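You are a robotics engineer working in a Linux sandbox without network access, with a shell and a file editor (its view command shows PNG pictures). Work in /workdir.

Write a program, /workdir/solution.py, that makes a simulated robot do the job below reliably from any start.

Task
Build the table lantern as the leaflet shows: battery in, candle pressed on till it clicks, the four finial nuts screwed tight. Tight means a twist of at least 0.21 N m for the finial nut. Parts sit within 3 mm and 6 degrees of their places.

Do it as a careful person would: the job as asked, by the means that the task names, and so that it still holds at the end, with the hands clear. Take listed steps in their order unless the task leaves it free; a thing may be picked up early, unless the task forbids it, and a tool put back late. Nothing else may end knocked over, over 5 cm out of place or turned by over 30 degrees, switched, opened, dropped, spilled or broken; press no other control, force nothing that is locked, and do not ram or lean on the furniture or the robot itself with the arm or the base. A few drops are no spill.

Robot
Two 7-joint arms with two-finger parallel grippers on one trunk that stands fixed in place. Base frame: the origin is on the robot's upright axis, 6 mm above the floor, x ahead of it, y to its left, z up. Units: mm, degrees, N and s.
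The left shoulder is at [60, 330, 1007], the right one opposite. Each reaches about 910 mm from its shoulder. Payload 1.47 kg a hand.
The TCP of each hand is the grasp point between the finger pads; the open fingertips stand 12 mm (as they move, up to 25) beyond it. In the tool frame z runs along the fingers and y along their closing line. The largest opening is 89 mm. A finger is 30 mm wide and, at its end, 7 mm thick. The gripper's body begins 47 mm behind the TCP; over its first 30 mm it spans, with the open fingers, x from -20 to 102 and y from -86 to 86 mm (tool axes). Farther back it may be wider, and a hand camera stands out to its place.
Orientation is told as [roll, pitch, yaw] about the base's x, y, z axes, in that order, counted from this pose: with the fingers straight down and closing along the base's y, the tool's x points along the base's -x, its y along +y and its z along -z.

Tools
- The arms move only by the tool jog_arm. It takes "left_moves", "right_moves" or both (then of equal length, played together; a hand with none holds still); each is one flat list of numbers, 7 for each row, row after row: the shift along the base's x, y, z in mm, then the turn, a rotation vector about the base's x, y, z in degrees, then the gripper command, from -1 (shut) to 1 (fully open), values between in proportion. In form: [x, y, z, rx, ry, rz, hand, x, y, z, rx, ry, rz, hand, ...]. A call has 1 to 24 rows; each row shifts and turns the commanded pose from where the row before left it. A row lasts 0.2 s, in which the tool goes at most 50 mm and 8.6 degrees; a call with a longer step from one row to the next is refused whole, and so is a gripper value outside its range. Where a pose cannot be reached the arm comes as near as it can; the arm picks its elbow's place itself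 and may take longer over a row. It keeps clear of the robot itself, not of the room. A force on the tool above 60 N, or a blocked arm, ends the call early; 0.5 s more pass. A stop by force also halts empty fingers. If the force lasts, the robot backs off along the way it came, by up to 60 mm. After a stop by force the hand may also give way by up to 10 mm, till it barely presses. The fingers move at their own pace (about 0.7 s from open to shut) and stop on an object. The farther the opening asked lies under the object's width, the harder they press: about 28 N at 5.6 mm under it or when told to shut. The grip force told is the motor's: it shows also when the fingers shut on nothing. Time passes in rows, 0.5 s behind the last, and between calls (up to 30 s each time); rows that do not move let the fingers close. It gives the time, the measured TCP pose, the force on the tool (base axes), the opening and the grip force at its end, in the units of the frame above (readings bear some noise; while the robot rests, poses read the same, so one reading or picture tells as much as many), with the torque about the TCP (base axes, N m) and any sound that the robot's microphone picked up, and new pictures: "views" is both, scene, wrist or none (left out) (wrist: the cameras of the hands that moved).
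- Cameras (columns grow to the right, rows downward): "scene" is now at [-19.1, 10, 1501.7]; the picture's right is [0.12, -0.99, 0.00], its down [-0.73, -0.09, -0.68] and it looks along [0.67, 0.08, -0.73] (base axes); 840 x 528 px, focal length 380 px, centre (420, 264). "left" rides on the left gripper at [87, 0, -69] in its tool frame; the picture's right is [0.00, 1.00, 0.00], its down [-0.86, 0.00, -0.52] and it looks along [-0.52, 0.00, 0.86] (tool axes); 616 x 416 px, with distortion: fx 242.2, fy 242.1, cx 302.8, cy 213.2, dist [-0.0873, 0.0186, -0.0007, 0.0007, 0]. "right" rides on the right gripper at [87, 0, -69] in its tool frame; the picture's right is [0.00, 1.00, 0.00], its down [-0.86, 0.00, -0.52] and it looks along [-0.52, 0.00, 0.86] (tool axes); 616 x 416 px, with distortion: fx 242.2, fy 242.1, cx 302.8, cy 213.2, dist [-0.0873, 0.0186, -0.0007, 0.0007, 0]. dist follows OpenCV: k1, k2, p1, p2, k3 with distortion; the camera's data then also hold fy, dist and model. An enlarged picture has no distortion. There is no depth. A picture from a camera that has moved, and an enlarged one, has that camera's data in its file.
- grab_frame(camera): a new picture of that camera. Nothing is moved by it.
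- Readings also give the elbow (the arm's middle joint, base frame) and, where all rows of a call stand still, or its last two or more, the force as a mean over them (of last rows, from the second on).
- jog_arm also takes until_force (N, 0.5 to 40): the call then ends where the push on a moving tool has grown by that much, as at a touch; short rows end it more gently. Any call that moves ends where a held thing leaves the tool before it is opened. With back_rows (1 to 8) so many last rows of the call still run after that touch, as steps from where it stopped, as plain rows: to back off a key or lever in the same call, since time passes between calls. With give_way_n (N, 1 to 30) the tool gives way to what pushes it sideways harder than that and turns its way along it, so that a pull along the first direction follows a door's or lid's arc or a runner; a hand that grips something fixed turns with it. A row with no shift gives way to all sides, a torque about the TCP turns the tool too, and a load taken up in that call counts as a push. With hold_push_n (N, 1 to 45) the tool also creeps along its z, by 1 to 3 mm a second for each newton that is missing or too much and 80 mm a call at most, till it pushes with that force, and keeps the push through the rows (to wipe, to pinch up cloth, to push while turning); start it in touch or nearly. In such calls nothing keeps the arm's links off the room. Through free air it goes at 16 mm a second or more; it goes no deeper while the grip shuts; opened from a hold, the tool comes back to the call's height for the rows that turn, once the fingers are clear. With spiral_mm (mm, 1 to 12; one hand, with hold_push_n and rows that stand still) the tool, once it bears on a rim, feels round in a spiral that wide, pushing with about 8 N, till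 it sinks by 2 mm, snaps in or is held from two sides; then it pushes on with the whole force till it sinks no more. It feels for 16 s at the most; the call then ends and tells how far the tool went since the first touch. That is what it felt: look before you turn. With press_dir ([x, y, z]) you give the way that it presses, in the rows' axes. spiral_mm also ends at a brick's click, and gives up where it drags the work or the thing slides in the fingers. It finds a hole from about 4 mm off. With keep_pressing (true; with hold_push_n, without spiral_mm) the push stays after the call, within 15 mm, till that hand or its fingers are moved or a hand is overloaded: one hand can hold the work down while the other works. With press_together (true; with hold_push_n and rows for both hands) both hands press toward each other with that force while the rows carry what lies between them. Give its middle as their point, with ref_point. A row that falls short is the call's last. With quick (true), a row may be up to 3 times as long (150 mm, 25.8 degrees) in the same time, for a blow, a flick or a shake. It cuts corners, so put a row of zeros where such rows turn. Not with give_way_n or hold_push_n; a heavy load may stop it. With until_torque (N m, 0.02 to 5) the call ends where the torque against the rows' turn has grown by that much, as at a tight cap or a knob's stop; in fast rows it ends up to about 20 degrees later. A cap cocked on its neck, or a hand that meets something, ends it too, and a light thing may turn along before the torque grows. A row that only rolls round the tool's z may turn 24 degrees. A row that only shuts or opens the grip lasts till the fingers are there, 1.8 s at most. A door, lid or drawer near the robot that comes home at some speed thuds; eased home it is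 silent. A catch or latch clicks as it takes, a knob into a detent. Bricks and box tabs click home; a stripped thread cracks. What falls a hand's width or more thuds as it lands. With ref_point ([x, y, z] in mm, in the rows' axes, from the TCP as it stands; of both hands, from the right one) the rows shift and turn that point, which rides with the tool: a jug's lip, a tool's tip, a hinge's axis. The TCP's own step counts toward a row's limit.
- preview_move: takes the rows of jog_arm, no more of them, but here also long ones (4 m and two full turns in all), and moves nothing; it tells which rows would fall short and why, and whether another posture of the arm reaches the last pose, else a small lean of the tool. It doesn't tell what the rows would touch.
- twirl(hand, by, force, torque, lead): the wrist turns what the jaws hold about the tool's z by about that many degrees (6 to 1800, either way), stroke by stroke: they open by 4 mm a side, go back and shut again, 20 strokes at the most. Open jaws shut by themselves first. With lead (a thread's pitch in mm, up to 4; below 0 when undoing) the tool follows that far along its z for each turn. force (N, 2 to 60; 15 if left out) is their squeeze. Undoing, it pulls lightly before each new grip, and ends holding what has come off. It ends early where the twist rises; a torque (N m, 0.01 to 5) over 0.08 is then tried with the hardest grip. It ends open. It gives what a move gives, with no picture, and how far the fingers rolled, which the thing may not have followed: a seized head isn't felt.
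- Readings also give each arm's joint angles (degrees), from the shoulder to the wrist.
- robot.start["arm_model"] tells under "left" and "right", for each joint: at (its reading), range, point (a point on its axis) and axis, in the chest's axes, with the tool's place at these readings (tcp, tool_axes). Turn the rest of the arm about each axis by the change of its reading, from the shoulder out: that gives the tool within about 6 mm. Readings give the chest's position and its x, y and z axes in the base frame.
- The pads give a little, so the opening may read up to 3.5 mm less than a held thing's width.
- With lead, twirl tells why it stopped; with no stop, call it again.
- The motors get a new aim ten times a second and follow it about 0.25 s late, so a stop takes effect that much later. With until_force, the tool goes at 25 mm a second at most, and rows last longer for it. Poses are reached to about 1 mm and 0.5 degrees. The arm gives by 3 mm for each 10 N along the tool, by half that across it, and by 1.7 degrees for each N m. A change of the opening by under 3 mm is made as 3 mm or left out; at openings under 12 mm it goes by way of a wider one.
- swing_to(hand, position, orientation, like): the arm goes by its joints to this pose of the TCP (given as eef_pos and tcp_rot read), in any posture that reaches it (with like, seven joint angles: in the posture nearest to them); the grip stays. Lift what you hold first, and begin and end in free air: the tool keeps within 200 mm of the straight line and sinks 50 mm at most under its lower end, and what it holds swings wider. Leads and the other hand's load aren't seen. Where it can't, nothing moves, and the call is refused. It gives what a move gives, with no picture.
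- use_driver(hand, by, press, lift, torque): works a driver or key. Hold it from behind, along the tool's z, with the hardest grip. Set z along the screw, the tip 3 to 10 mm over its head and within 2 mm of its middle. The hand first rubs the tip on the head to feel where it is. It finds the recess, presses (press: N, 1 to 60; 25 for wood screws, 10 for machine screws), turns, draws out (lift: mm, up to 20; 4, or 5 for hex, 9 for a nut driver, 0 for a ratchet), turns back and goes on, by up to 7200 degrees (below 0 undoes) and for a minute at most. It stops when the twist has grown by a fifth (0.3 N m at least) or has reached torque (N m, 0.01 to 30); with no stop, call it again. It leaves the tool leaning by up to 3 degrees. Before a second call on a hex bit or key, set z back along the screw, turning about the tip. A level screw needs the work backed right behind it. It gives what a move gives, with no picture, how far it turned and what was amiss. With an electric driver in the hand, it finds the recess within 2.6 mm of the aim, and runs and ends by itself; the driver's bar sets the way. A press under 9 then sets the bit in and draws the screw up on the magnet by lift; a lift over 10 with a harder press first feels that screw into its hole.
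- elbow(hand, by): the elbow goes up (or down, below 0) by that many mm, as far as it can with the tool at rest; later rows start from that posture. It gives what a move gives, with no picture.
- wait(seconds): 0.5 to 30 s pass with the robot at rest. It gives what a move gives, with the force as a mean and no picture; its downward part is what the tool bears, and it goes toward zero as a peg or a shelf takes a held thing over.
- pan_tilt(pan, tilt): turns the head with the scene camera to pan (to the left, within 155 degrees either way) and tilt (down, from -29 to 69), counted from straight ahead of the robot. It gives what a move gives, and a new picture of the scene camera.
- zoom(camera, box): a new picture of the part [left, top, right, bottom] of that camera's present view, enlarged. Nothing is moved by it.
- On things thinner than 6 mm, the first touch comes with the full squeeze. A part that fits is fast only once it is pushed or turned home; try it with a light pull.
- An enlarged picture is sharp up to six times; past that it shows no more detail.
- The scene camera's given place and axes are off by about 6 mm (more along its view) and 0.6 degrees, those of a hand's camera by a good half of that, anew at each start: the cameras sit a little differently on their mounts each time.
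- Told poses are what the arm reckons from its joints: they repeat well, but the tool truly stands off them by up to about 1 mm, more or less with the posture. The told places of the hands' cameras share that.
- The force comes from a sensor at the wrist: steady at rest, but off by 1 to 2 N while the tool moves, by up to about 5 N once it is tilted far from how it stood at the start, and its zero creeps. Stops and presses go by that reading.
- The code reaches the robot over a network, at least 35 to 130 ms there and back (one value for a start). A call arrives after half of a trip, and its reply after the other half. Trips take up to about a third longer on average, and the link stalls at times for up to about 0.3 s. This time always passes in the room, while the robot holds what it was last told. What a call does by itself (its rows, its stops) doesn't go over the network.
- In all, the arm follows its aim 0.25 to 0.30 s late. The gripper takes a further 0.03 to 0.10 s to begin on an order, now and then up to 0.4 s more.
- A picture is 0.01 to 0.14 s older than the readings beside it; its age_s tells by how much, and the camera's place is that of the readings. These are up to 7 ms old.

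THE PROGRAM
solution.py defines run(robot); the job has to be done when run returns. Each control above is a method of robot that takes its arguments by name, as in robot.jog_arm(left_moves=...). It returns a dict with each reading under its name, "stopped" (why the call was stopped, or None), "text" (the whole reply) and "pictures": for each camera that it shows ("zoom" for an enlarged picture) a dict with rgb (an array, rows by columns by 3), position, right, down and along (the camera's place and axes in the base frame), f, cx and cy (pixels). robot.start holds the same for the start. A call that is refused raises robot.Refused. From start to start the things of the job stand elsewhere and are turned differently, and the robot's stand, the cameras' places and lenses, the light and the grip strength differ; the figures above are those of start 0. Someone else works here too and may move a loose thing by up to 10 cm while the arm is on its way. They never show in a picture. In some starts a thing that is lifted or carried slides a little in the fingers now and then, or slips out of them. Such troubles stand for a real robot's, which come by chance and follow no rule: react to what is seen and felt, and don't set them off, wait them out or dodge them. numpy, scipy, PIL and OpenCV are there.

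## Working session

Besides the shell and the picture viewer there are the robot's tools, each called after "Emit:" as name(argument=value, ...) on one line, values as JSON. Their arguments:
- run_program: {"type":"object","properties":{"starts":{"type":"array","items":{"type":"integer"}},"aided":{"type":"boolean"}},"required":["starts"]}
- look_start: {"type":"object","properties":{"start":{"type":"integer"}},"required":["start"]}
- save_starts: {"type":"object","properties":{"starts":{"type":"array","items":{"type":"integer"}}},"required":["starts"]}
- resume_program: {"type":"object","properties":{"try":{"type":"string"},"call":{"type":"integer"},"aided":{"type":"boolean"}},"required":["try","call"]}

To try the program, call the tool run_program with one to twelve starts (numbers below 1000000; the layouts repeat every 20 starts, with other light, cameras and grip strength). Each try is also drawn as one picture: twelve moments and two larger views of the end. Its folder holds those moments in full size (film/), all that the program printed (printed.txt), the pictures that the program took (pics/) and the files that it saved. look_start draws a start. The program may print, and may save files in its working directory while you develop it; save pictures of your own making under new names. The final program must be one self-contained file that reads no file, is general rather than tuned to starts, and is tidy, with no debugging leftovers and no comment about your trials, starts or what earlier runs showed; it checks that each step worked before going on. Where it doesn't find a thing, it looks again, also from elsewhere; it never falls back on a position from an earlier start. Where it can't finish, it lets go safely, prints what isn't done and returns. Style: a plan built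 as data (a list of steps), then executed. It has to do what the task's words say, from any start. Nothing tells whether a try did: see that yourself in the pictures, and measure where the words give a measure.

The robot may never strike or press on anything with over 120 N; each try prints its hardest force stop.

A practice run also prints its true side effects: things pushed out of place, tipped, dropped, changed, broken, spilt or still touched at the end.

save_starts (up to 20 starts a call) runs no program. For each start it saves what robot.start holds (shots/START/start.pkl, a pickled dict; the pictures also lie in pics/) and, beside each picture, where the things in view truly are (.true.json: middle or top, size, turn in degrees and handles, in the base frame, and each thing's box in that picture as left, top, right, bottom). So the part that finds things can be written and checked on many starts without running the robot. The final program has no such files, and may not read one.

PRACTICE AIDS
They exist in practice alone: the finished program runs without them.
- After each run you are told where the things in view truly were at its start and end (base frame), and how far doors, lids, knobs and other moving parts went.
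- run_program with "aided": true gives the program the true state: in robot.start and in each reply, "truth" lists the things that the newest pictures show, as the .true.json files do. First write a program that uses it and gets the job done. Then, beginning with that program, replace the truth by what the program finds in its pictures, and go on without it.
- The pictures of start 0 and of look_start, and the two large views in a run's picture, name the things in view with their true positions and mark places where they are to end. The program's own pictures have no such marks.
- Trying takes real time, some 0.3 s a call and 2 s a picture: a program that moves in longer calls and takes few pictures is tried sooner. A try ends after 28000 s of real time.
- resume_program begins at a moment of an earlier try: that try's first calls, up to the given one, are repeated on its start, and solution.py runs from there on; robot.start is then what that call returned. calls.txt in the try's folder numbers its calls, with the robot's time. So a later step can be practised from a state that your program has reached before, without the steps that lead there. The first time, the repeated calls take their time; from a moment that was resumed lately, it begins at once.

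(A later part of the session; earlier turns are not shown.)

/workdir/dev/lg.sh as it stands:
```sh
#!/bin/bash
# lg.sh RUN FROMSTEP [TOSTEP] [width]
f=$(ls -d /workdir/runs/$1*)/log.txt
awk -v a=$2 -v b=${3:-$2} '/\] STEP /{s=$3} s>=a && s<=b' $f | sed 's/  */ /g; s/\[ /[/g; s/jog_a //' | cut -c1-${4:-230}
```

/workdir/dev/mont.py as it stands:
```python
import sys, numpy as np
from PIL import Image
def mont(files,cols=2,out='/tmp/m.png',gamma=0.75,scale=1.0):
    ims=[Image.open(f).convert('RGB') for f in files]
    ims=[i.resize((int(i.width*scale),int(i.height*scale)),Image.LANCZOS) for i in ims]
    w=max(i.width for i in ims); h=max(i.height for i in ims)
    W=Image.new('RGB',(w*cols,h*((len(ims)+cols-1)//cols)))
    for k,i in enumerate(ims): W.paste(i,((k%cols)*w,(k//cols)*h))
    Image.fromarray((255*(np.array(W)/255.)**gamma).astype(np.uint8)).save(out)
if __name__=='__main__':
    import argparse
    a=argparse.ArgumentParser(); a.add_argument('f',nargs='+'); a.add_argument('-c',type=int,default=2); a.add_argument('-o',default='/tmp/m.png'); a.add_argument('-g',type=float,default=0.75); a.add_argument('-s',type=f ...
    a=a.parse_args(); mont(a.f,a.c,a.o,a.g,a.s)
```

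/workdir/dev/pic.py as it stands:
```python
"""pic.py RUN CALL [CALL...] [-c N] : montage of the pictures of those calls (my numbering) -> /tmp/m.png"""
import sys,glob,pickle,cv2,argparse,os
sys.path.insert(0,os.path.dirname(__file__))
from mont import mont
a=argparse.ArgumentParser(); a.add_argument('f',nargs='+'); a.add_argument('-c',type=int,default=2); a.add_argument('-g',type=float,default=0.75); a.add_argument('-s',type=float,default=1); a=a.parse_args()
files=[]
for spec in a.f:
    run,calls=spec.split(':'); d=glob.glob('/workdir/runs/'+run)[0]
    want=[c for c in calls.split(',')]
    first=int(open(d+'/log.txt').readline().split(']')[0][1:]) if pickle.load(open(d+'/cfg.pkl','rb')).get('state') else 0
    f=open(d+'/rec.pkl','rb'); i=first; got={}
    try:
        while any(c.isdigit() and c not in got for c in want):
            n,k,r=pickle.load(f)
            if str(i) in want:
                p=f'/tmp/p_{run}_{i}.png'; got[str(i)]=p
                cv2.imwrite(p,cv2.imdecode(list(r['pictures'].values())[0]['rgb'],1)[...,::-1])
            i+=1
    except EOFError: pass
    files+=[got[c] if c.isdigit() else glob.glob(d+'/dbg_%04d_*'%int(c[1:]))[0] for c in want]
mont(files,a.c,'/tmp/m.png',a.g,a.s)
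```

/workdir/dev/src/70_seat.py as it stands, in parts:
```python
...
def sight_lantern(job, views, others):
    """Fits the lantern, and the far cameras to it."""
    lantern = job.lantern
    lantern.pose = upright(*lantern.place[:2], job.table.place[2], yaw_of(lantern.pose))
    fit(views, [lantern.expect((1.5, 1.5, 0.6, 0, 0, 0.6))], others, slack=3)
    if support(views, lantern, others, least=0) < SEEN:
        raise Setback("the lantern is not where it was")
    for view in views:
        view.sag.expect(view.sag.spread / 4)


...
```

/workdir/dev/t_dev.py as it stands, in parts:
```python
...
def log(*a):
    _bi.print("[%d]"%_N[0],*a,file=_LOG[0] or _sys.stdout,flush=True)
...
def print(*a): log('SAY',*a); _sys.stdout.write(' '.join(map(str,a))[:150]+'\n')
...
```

```bash
cd /workdir; dev/lg.sh 035_start16 22 23 200 | cut -c1-200 | head -120
```

```text
[1139] STEP 22 roof t 1978.4 cpu 134 real 3039
[1140] . l 1 [0. 0. 0.] t 1980.7 [550.1, 103.7, 994.6] [-0.1, -0.3, -169.6] F [1.9, -0.5, 0.8] w 38.8 
[1141] . l 15 [160.1 376.2 -133.4] t 1984.4 [710.8, 480.0, 860.8] [0.0, 0.0, -171.3] F [1.7, -0.9, 0.4] w 38.8 
[1145] track roof (8, np.int64(0)) sup 0.74 [0.73 0.71 0. ] [710.17 478.86 750.31 -0. -0. 8.72] moved [-0.15 -1.02 0.08 -0. -0. 0. ]
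[1146] . l 12 [-0.3 -1.2 -56.4] {'until_force': 5} t 1989.1 [710.9, 478.1, 804.6] [0.0, 0.0, -171.3] F [1.9, -0.9, 0.6] w 38.8 
[1147] . l 1 [0. 0. 0.] t 1989.9 [710.7, 478.1, 804.4] [0.0, 0.0, -171.3] F [2.0, -0.7, 0.4] w 38.8 
[1148] . l 2 [-0.3 0.5 0.2] t 1990.9 [710.7, 479.6, 804.6] [0.0, 0.0, -171.3] F [1.7, -0.5, 0.0] w 38.8 
[1149] . l 2 [-0.3 -0.4 0.1] t 1991.9 [710.7, 478.4, 805.6] [-0.1, 0.1, -171.3] F [1.9, -0.5, 0.5] w 38.8 
[1150] . l 2 [-0.3 0.3 -0.5] t 1992.9 [709.5, 478.5, 803.9] [0.0, 0.0, -171.3] F [2.1, -0.6, 0.4] w 38.8 
[1151] . l 2 [0.4 0.2 0.5] t 1993.9 [710.4, 478.6, 805.1] [0.0, 0.0, -171.3] F [1.6, -0.8, 0.3] w 38.8 
[1152] . l 1 [0. 0. 0.] t 1995.1 [710.6, 479.6, 805.2] [0.0, 0.0, -171.3] F [1.9, -1.0, 0.8] w 21.6 
[1153] . l 3 [0. 0. 14.] t 1996.4 [709.9, 479.7, 819.1] [-0.1, 0.0, -171.3] F [1.4, -0.8, -0.5] w 21.6 
[1154] . l 18 [-107. -428.9 199.6] t 1999.0 [669.0, 313.5, 1014.7] [-0.4, -0.1, 174.6] F [1.8, -0.3, 0.5] w 0.0 heard: thud | STOP 11 (left hand): the held thing left the tool; the commanded pose is n
[1154] SAY roof: the roof has slipped out of the fingers
[1155] . l 1 [0. 0. 0.] t 2000.0 [669.1, 313.5, 1014.9] [-0.3, -0.1, 174.6] F [1.8, -0.3, 0.2] w 12.0 
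[1156] . l 1 [0. 0. 5.] t 2000.8 [669.0, 313.4, 1019.7] [-0.3, -0.1, 174.6] F [2.0, -0.6, 0.2] w 12.0 
[1157] . l 18 [-258.9 116.5 77.3] t 2005.0 [409.6, 430.2, 1097.3] [0.1, -32.9, -70.3] F [1.8, -0.7, 1.5] w 12.0 
[1158] . swing l 1 [0. 0. 0.] t 2006.7 [410.0, 429.5, 1097.2] [0.1, -33.1, -70.1] F [1.4, -0.6, 1.2] w 12.0 
[1159] . l 1 [0. 0. 0.] t 2008.1 [410.0, 429.6, 1097.4] [0.1, -33.0, -70.1] F [1.6, -0.9, 1.4] w 88.8 
[1163] track lantern (12, 6) sup 0.69 [0.67 0.62 0.61] [601.95 51.95 740.14 -0. 0. -0.46] moved [-0.52 0.91 0.4 -0. 0. 0.09]
[1167] track body (12, 6) sup 0.67 [0.35 0.6 0.61] [639.52 366.55 740.02 0. -0. 8.28] moved [5.39 0.68 0.28 0. -0. -0.44]
[1171] track body (12, 6) sup 0.64 [0.39 0.39 0.45] [691.01 -176.67 740.01 0. -0. 2.14] moved [-0.1 0.39 0.27 0. -0. 0.02]
[1175] fit lantern sup [0.71 0.64 0.6 ] [601.78 51.75 740.42 -0. 0. -0.48] moved [-0.17 -0.2 0.68 -0. 0. -0.01]
[1175] best roof 3 sup 0.21 [0.25 0.18 0.19] moved [0.06 -1.01 2.36 -1.23 0.21 0. ]
[1175] SAY roof: the roof is not on its seat
[1179] track lantern (12, 6) sup 0.69 [0.68 0.62 0.6 ] [601.95 51.95 740.15 -0. 0. -0.48] moved [0.16 0.2 0.41 -0. 0. -0.01]
[1183] track body (12, 6) sup 0.67 [0.35 0.62 0.6 ] [639.61 366.53 740.04 0. -0. 8.3 ] moved [0.08 -0.03 0.3 0. -0. 0.02]
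[1187] track body (12, 6) sup 0.64 [0.38 0.37 0.43] [691.01 -176.67 740.03 0. -0. 2.15] moved [-0.09 0.39 0.29 -0. -0. 0.03]
[1195] track roof (6, np.int64(0)) sup 0.79 [0.78 0.77 0. ] [675.11 376.41 749.98 -0. -0. -0. ] moved [-1.29 -0.2 -0.03 -0. -0. -0. ]
[1199] track roof (6, np.int64(0)) sup 0.19 [0.19 0.18 0. ] [742.26 263.14 749.92 0. 0. -0. ] moved [-0.81 -0.14 -0.1 0. 0. -0. ]
[1203] track roof (6, np.int64(0)) sup 0.18 [0.18 0.17 0. ] [745.04 320.45 749.9 0. -0. 0. ] moved [-2.03 -1.49 -0.12 0. -0. 0. ]
[1204] . l 1 [0. 0. 0.] t 2031.0 [410.0, 429.6, 1097.4] [0.1, -33.0, -70.1] F [1.5, -0.7, 1.3] w 37.9 
[1205] . l 18 [265.1 -53.2 -236.4] t 2035.2 [675.3, 376.0, 860.6] [-0.1, -0.2, -179.7] F [1.9, -0.5, 0.9] w 37.9 
[1209] track roof (8, np.int64(0)) sup 0.75 [0.72 0.72 0. ] [674.14 376.08 750.28 0. -0. -0. ] moved [-0.97 -0.32 0.3 0. -0. -0. ]
[1210] . l 12 [-0.8 0.1 -56. ] {'until_force': 5} t 2039.9 [674.2, 375.9, 804.4] [-0.1, -0.1, 179.9] F [1.9, -0.6, 0.3] w 37.9 
[1211] . l 1 [0. 0. 0.] t 2040.7 [674.2, 375.8, 804.8] [-0.1, -0.1, 179.9] F [1.7, -0.4, 0.5] w 37.9 
[1212] . l 1 [0. 0. 0.] t 2041.9 [674.2, 376.0, 804.8] [0.0, -0.1, 179.9] F [1.5, -0.2, 0.6] w 21.6 
[1213] . l 3 [0. 0. 14.] t 2043.1 [673.8, 375.5, 819.2] [0.0, -0.1, 179.9] F [1.7, -0.7, -0.5] w 21.6 
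[1214] . l 15 [-71.8 -323.6 199.5] t 2044.3 [674.0, 376.1, 928.7] [-0.1, 0.0, 180.0] F [1.4, -0.6, 0.3] w 0.0 STOP 3 (left hand): the held thing left the tool; the commanded pose is now the measured o
[1214] SAY roof: the roof has slipped out of the fingers
[1215] . l 1 [0. 0. 0.] t 2045.4 [674.2, 375.9, 928.8] [-0.1, 0.0, 179.9] F [2.0, -0.4, 0.4] w 12.0 
[1216] . l 5 [0. 0. 80.3] t 2047.0 [674.1, 376.2, 1008.6] [0.0, 0.0, 179.9] F [2.0, -0.7, 0.3] w 12.0 
[1217] . l 18 [-264. 53.7 88.4] t 2051.2 [409.9, 430.2, 1097.6] [0.0, -32.7, -70.1] F [1.5, -0.7, 1.9] w 12.0 
[1218] . swing l 1 [0. 0. 0.] t 2052.0 [409.9, 430.0, 1097.6] [0.0, -32.7, -70.2] F [1.5, -0.5, 1.8] w 12.0 
[1219] . l 1 [0. 0. 0.] t 2053.4 [409.8, 429.9, 1097.1] [-0.1, -33.0, -70.1] F [2.0, -0.4, 1.2] w 88.3 
[1223] track lantern (12, 6) sup 0.69 [0.68 0.6 0.61] [601.85 51.9 740.17 -0. 0. -0.48] moved [-0.09 -0.05 0.43 -0. 0. -0. ]
[1227] track body (12, 6) sup 0.67 [0.35 0.63 0.61] [639.52 366.53 740.03 0. -0. 8.3 ] moved [-0. -0.02 0.29 0. -0. 0.02]
[1231] track body (12, 6) sup 0.64 [0.38 0.34 0.45] [690.96 -176.79 740. 0. -0. 2.15] moved [-0.15 0.27 0.26 0. -0. 0.02]
[1235] fit lantern sup [0.72 0.65 0.6 ] [601.67 51.77 740.45 -0. 0. -0.44] moved [-0.18 -0.13 0.71 -0. 0. 0.04]
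[1235] best roof 3 sup 0.21 [0.25 0.19 0.19] moved [0.8 -1.09 2.33 -1.31 -0.72 0. ]
[1235] SAY roof: the roof is not on its seat
[1239] track lantern (12, 6) sup 0.69 [0.68 0.6 0.61] [601.81 51.91 740.18 -0. 0. -0.47] moved [0.14 0.14 0.44 -0. 0. -0.03]
[1243] track body (12, 6) sup 0.68 [0.35 0.64 0.61] [639.54 366.5 740.04 0. -0. 8.3 ] moved [0.01 -0.05 0.3 0. -0. 0.02]
[1247] track body (12, 6) sup 0.64 [0.38 0.34 0.44] [690.95 -176.68 740.02 0. -0. 2.14] moved [-0.16 0.38 0.28 0. -0. 0.02]
[1255] track roof (6, np.int64(0)) sup 0.79 [0.79 0.77 0. ] [679.9 375.9 750.03 -0. -0. 0. ] moved [1.86 -0.29 0.01 -0. -0. 0. ]
[1259] track roof (6, np.int64(0)) sup 0.18 [0.17 0.17 0. ] [743.28 266.28 749.93 0. -0. -0. ] moved [-1.43 0.75 -0.09 0. -0. -0. ]
[1263] track roof (6, np.int64(0)) sup 0.16 [0.16 0.14 0. ] [720.65 261.3 749.91 0. -0. 0. ] moved [-0.05 -0.23 -0.11 0. -0. 0. ]
[1264] . l 1 [0. 0. 0.] t 2077.2 [409.8, 430.0, 1097.1] [-0.1, -33.0, -70.1] F [1.9, -0.2, 1.3] w 37.7 
[1265] . l 18 [270.1 -54.1 -236.1] t 2081.4 [680.2, 376.3, 861.4] [0.0, 0.0, 180.0] F [1.9, -0.9, 0.4] w 37.7 
[1269] track roof (8, np.int64(0)) sup 0.75 [0.72 0.7 0. ] [679.17 375.72 750.19 -0. 0. 0. ] moved [-0.73 -0.19 0.16 -0. 0. 0. ]
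[1270] . l 12 [-0.6 -0.3 -56.6] {'until_force': 5} t 2086.1 [679.2, 375.9, 804.4] [0.0, 0.1, -179.9] F [1.6, -0.7, 1.2] w 37.7 
[1271] . l 1 [0. 0. 0.] t 2087.2 [679.3, 375.8, 804.7] [0.1, 0.1, -179.9] F [1.5, -0.5, 1.1] w 37.7 
[1272] . l 1 [0. 0. 0.] t 2088.4 [679.4, 375.9, 804.7] [0.1, 0.1, -179.9] F [1.7, -0.5, 1.1] w 21.6 
[1273] . l 3 [0. 0. 14.] t 2089.6 [678.8, 375.9, 819.6] [0.1, 0.1, -179.9] F [1.7, -0.5, 0.4] w 21.6 
[1274] . l 15 [-76.7 -324. 199.1] t 2093.3 [602.1, 51.8, 1017.9] [0.0, -0.1, 149.7] F [1.8, -0.4, 0.0] w 21.6 
[1278] fit lantern sup [0.66 0.7 0.54] [602.15 51.65 740.85 -0. 0. -0.45] moved [0.34 -0.26 1.11 -0. 0. 0.02]
[1278] best roof 1 sup 0.71 [0.68 0.74 0.66] moved [0.27 0.1 0.29 0.18 0.05 -0. ]
[1279] . l 9 [-0. 0. -32.8] {'until_force': 5} t 2097.5 [602.5, 52.1, 986.0] [0.4, 0.1, 149.7] F [1.8, -0.6, 0.0] w 21.6 
[1283] fit lantern sup [0.65 0.71 0.57] [601.86 51.56 740.9 -0. 0. -0.48] moved [-0.29 -0.09 1.16 -0. 0. -0.03]
[1283] best roof 1 sup 0.74 [0.68 0.8 0.72] moved [0.1 -0.15 -0.08 -0.01 -0.07 -0. ]
[1283] fit roof sup [0.67 0.81 0.73] [602.52 51.68 931.45 -0.16 0.03 -30.4 ] moved [0.01 0.02 0.16 -0.03 0.01 -0. ]
[1283] fit body sup [0.61 0.72 0.56] [601.97 51.5 740.8 -0. 0. -0.45] moved [0.11 -0.06 -0.1 -0. 0. 0.02]
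[1284] . l 3 [-0.6 -0.3 -11.6] {'until_force': 5} t 2100.7 [601.7, 51.6, 973.4] [0.4, 0.1, 149.7] F [2.1, -0.3, 0.3] w 21.6 
[1285] . l 1 [0. 0. 0.] t 2101.5 [601.6, 51.5, 973.6] [0.4, 0.1, 149.7] F [2.0, -0.5, 0.2] w 21.6 
[1286] . l 2 [0.3 0.3 0.2] t 2102.5 [601.6, 51.5, 973.6] [0.4, 0.1, 149.7] F [2.2, -0.5, 0.2] w 21.6 
[1287] . l 2 [0.3 0.3 0.2] t 2103.6 [602.4, 52.6, 974.2] [0.4, 0.1, 149.7] F [1.4, -0.5, -0.1] w 21.6 
[1288] . l 2 [-0.2 -0.4 -0.1] t 2104.6 [602.6, 51.6, 974.1] [0.4, 0.1, 149.7] F [1.7, -0.4, -0.1] w 21.6 
[1289] . l 2 [-0.3 0.2 -0.1] t 2105.6 [601.5, 52.6, 973.5] [0.4, 0.1, 149.7] F [1.8, -1.0, -0.3] w 21.6 
[1290] . l 2 [0.3 -0.4 0.3] t 2106.6 [601.6, 51.2, 974.3] [0.4, 0.1, 149.7] F [1.9, -0.6, -0.3] w 21.6 
[1291] . l 2 [0.3 0.4 -0.2] t 2107.6 [602.7, 51.4, 974.2] [0.4, 0.1, 149.7] F [2.1, -0.4, -0.5] w 21.6 
[1292] . l 2 [-0.4 0.3 -0.1] t 2108.6 [602.5, 52.4, 973.8] [0.4, 0.1, 149.7] F [1.8, -0.2, 0.3] w 21.6 
[1293] . l 2 [-0.3 -0.3 0.1] t 2109.6 [601.6, 52.2, 974.0] [0.4, 0.1, 149.7] F [2.1, -0.2, 0.0] w 21.6 
[1293] aimed [-0.53 0.01 11.05 -0.16 -0.01 0.05]
[1294] . l 15 [0. 0. -17.] {'until_force': 3.5} t 2112.8 [601.8, 51.8, 963.0] [0.3, 0.1, 149.7] F [1.4, -0.4, 1.2] w 21.6 STOP 13 (left hand): on the row's line, as far along as the tool got
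[1294] lower -6 [-0.15 -0.14 0.05 -0.06 -0.01 0.05] [-0.7 -0.2 1.2]
[1295] . l 1 [0. 0. 0.] t 2113.8 [601.8, 51.8, 963.0] [0.4, 0.1, 149.7] F [1.4, -0.2, 1.1] w 37.7 
[1296] . l 2 [0. 0. 39.8] t 2114.8 [601.5, 52.2, 1002.3] [0.3, 0.3, 149.2] F [2.0, -0.5, 0.5] w 37.7 
[1300] fit lantern sup [0.68 0.7 0.58] [601.98 51.71 740.81 -0. 0. -0.48] moved [0.01 0.21 1.07 -0. 0. -0.02]
[1300] best roof 3 sup 0.75 [0.74 0.8 0.69] moved [-0.23 0.37 -0.23 0.02 -0.09 -0. ]
[1300] inspect roof [-0.23 0.16 -0.23 0.02 -0.09 0.02]
[1300] STEP 23 hands clear t 2115.9 cpu 155 real 3199
[1301] . l 24 [-191.4 377.7 94.6] t 2122.2 [410.7, 430.1, 1097.9] [-0.1, -32.9, -69.7] F [2.0, -0.9, 1.6] w 37.7 
[1302] . swing l 1 [0. 0. 0.] t 2123.1 [410.5, 429.9, 1097.6] [0.0, -32.9, -69.8] F [2.1, -0.4, 1.9] w 37.7 
[1303] . l 1 [0. 0. 0.] t 2124.3 [410.5, 430.0, 1097.5] [-0.1, -32.9, -69.8] F [2.1, -0.4, 1.7] w 88.8 
[1303] SAY The lantern is built.
[1303] END t 2124.3 cpu 155 real 3204
```

View /workdir/runs/035_start16/film.png

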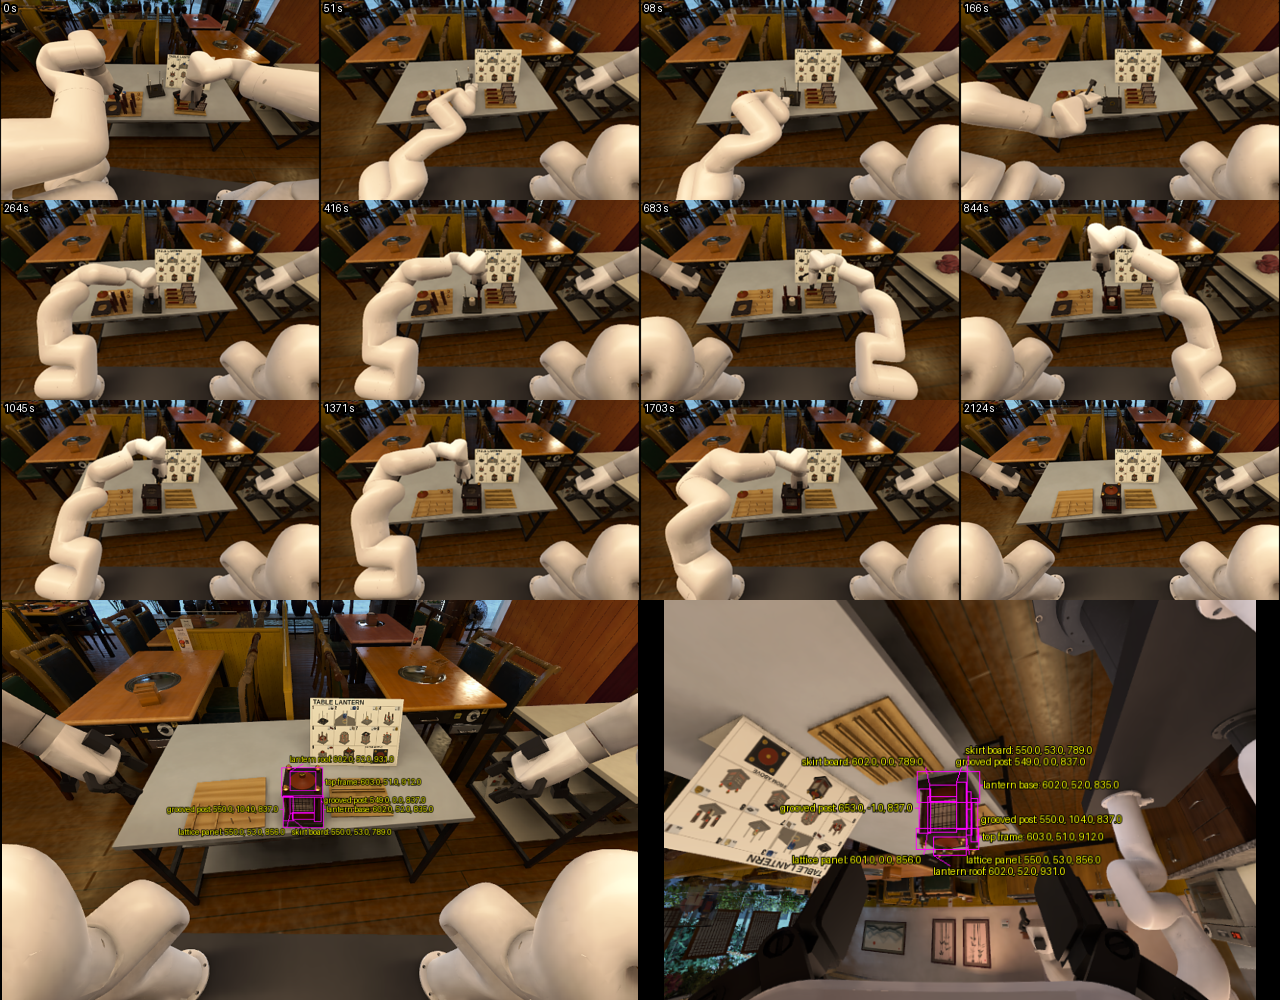

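```bash
cd /workdir; cat > dev/stats.py <<'E'
"""stats.py RUNPREFIX... : per-kind statistics from the logs"""
import sys,glob,re,collections,numpy as np
np.set_printoptions(precision=2,suppress=True,linewidth=200)
num=lambda s:[float(x) for x in re.findall(r'-?\d+\.?\d*',s)]
D=collections.defaultdict(list)
def add(k,v,w): D[k].append((v,w))
for p in sys.argv[1:]:
  for f in sorted(glob.glob('/workdir/runs/%s*/log.txt'%p)):
    L=open(f).read().split('\n'); run=f.split('/')[-2].replace('start','')
    for i,l in enumerate(L):
        m=re.match(r'\[(\d+)\] (\w+) (.*)',l)
        if not m: continue
        c,k,r=m.groups(); w=run+':'+c
        if k=='STEP': step=re.sub(r' \d.*| t .*','',r.split(' ',1)[1])
        if k=='best':
            s=float(r.split('sup ')[1][:4]); tag='insp' if 'inspect' in L[i+1] else 'ABSENT' if 'not on its seat' in L[i+1] else 'hold'
            add((tag+' sup',r.split()[0]),s,w)
        if k=='track': add(('track sup' if 'is not where' not in L[i+1] else 'track ABSENT',r.split()[0]+r.split()[1]),float(r.split('sup ')[1][:4]),w)
        if k=='inspect':
            v=num(r); add(('insp z',r.split('[')[0]),v[2],w)
        if k=='nub': v=num(r); add(('nub','right-wrong'),v[0]-v[1],w)
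        if k=='fit' and r.startswith('lantern'): add(('lantern sup',step),np.mean(num(r.split(']')[0])),w)
        if k=='lower': v=num(r); add(('lower z',step),v[3],w)
        if k=='twists': add(('twist',''),max(num(r)),w)
        if k=='END': v=num(r); add(('time','sim'),v[0],w); add(('time','real'),v[2],w)
for k in sorted(D):
    v=sorted(D[k]); print('%-14s %-22s n=%3d min %6.2f med %6.2f max %6.2f'%(*k,len(v),v[0][0],v[len(v)//2][0],v[-1][0]),v[0][1],v[-1][1])
E
python3 dev/stats.py 035; python3 dev/pic.py 035_start16:d1167,d1171 -c 1 -s 0.5
```

```text
ABSENT sup     roof                   n=  2 min   0.21 med   0.21 max   0.21 035_16:1175 035_16:1235
hold sup       battery                n=  4 min   0.74 med   0.77 max   0.82 035_16:158 035_16:164
hold sup       board                  n= 17 min   0.71 med   0.78 max   0.83 035_16:556 035_17:508
hold sup       candle                 n=  4 min   0.74 med   0.76 max   0.78 035_16:247 035_17:281
hold sup       frame                  n=  4 min   0.79 med   0.80 max   0.80 035_17:802 035_16:736
hold sup       nut                    n= 17 min   0.46 med   0.76 max   0.82 035_16:761 035_17:844
hold sup       panel                  n= 19 min   0.58 med   0.75 max   0.84 035_16:602 035_17:647
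hold sup       post                   n= 28 min   0.66 med   0.70 max   0.76 035_16:373 035_16:296
hold sup       roof                   n=  4 min   0.71 med   0.74 max   0.76 035_16:1278 035_17:1230
insp sup       battery                n=  6 min   0.88 med   0.89 max   0.89 035_17:227 035_17:220
insp sup       board                  n=  8 min   0.76 med   0.86 max   0.93 035_16:520 035_17:531
insp sup       candle                 n=  6 min   0.89 med   0.90 max   0.91 035_17:300 035_16:256
insp sup       frame                  n=  2 min   0.78 med   0.80 max   0.80 035_17:824 035_16:746
insp sup       nut                    n= 24 min   0.73 med   0.79 max   0.85 035_16:989 035_17:861
insp sup       panel                  n=  8 min   0.75 med   0.84 max   0.88 035_16:642 035_16:678
insp sup       post                   n=  8 min   0.71 med   0.77 max   0.80 035_17:489 035_16:315
insp sup       roof                   n=  2 min   0.75 med   0.75 max   0.75 035_16:1300 035_17:1240
insp z         battery                n=  6 min   0.79 med   0.87 max   3.48 035_16:225 035_17:227
insp z         candle                 n=  6 min   0.06 med   1.28 max   1.38 035_17:337 035_16:263
insp z         finial nut             n= 24 min   0.71 med   6.95 max   7.16 035_17:1013 035_16:1079
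insp z         lattice panel          n=  8 min  -0.13 med   0.03 max   0.25 035_17:668 035_17:706
insp z         post                   n=  8 min  -0.35 med  -0.21 max  -0.12 035_16:414 035_17:459
insp z         roof                   n=  2 min  -0.24 med  -0.23 max  -0.23 035_17:1240 035_16:1300
insp z         skirt board            n=  8 min  -1.47 med  -0.35 max  -0.08 035_17:598 035_16:487
insp z         top frame              n=  2 min  -0.53 med  -0.12 max  -0.12 035_16:746 035_17:824
lantern sup    battery in             n= 10 min   0.76 med   0.78 max   0.80 035_17:205 035_16:158
lantern sup    calibrate the cameras  n= 12 min   0.49 med   0.71 max   0.75 035_17:176 035_16:137
lantern sup    candle pressed on      n= 10 min   0.66 med   0.76 max   0.77 035_17:287 035_17:281
lantern sup    find the kit           n=  2 min   0.77 med   0.78 max   0.78 035_17:11 035_16:10
lantern sup    finial nut             n= 40 min   0.61 med   0.68 max   0.76 035_16:950 035_17:918
lantern sup    lattice panel          n= 25 min   0.66 med   0.71 max   0.76 035_16:710 035_17:683
lantern sup    post                   n= 28 min   0.74 med   0.77 max   0.82 035_17:489 035_16:296
lantern sup    roof                   n=  8 min   0.63 med   0.66 max   0.68 035_16:1278 035_17:1240
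lantern sup    skirt board            n= 24 min   0.67 med   0.72 max   0.76 035_16:520 035_16:432
lantern sup    top frame              n=  6 min   0.63 med   0.67 max   0.68 035_16:736 035_17:824
lower z        candle pressed on      n=  2 min   1.73 med   1.82 max   1.82 035_17:294 035_16:250
lower z        finial nut             n= 12 min   6.45 med   6.93 max  13.08 035_17:849 035_17:1132
lower z        lattice panel          n=  9 min  -0.13 med   0.28 max   5.15 035_17:662 035_16:598
lower z        post                   n= 18 min  -0.35 med   3.90 max 148.17 035_17:483 035_16:299
lower z        roof                   n=  2 min  -0.09 med   0.05 max   0.05 035_17:1234 035_16:1294
lower z        skirt board            n=  9 min  -0.38 med  12.00 max  15.17 035_16:540 035_16:445
lower z        top frame              n=  2 min  -0.29 med  -0.23 max  -0.23 035_17:818 035_16:740
nub            right-wrong            n=  2 min   0.62 med   0.63 max   0.63 035_17:188 035_16:149
time           real                   n=  2 min 3204.00 med 3218.00 max 3218.00 035_16:1303 035_17:1244
time           sim                    n=  2 min 2124.30 med 2189.20 max 2189.20 035_16:1303 035_17:1244
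track sup      battery(8,             n=  2 min   0.87 med   0.89 max   0.89 035_16:149 035_17:188
track sup      board(8,               n=  9 min   0.78 med   0.80 max   0.84 035_16:492 035_17:603
track sup      body(12,               n= 14 min   0.63 med   0.67 max   0.76 035_16:5 035_17:18
track sup      body(16,               n=  4 min   0.74 med   0.77 max   0.78 035_16:109 035_17:170
track sup      candle(8,              n=  2 min   0.84 med   0.85 max   0.85 035_17:268 035_16:231
track sup      frame(8,               n=  2 min   0.83 med   0.88 max   0.88 035_16:720 035_17:793
track sup      lantern(12,            n= 64 min   0.63 med   0.68 max   0.81 035_16:945 035_17:22
track sup      lantern(45,            n=  2 min   0.74 med   0.76 max   0.76 035_17:11 035_16:10
track sup      nut(8,                 n=  8 min   0.82 med   0.87 max   0.88 035_16:752 035_17:1107
track sup      panel(8,               n=  8 min   0.74 med   0.82 max   0.87 035_16:683 035_17:749
track sup      post(8,                n=  8 min   0.79 med   0.80 max   0.81 035_16:320 035_17:432
track sup      roof(6,                n=  6 min   0.16 med   0.19 max   0.79 035_16:1263 035_16:1255
track sup      roof(8,                n=  4 min   0.74 med   0.75 max   0.78 035_16:1145 035_17:1213
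twist                                 n=  8 min   0.21 med   0.24 max   0.25 035_17:998 035_17:1085
```

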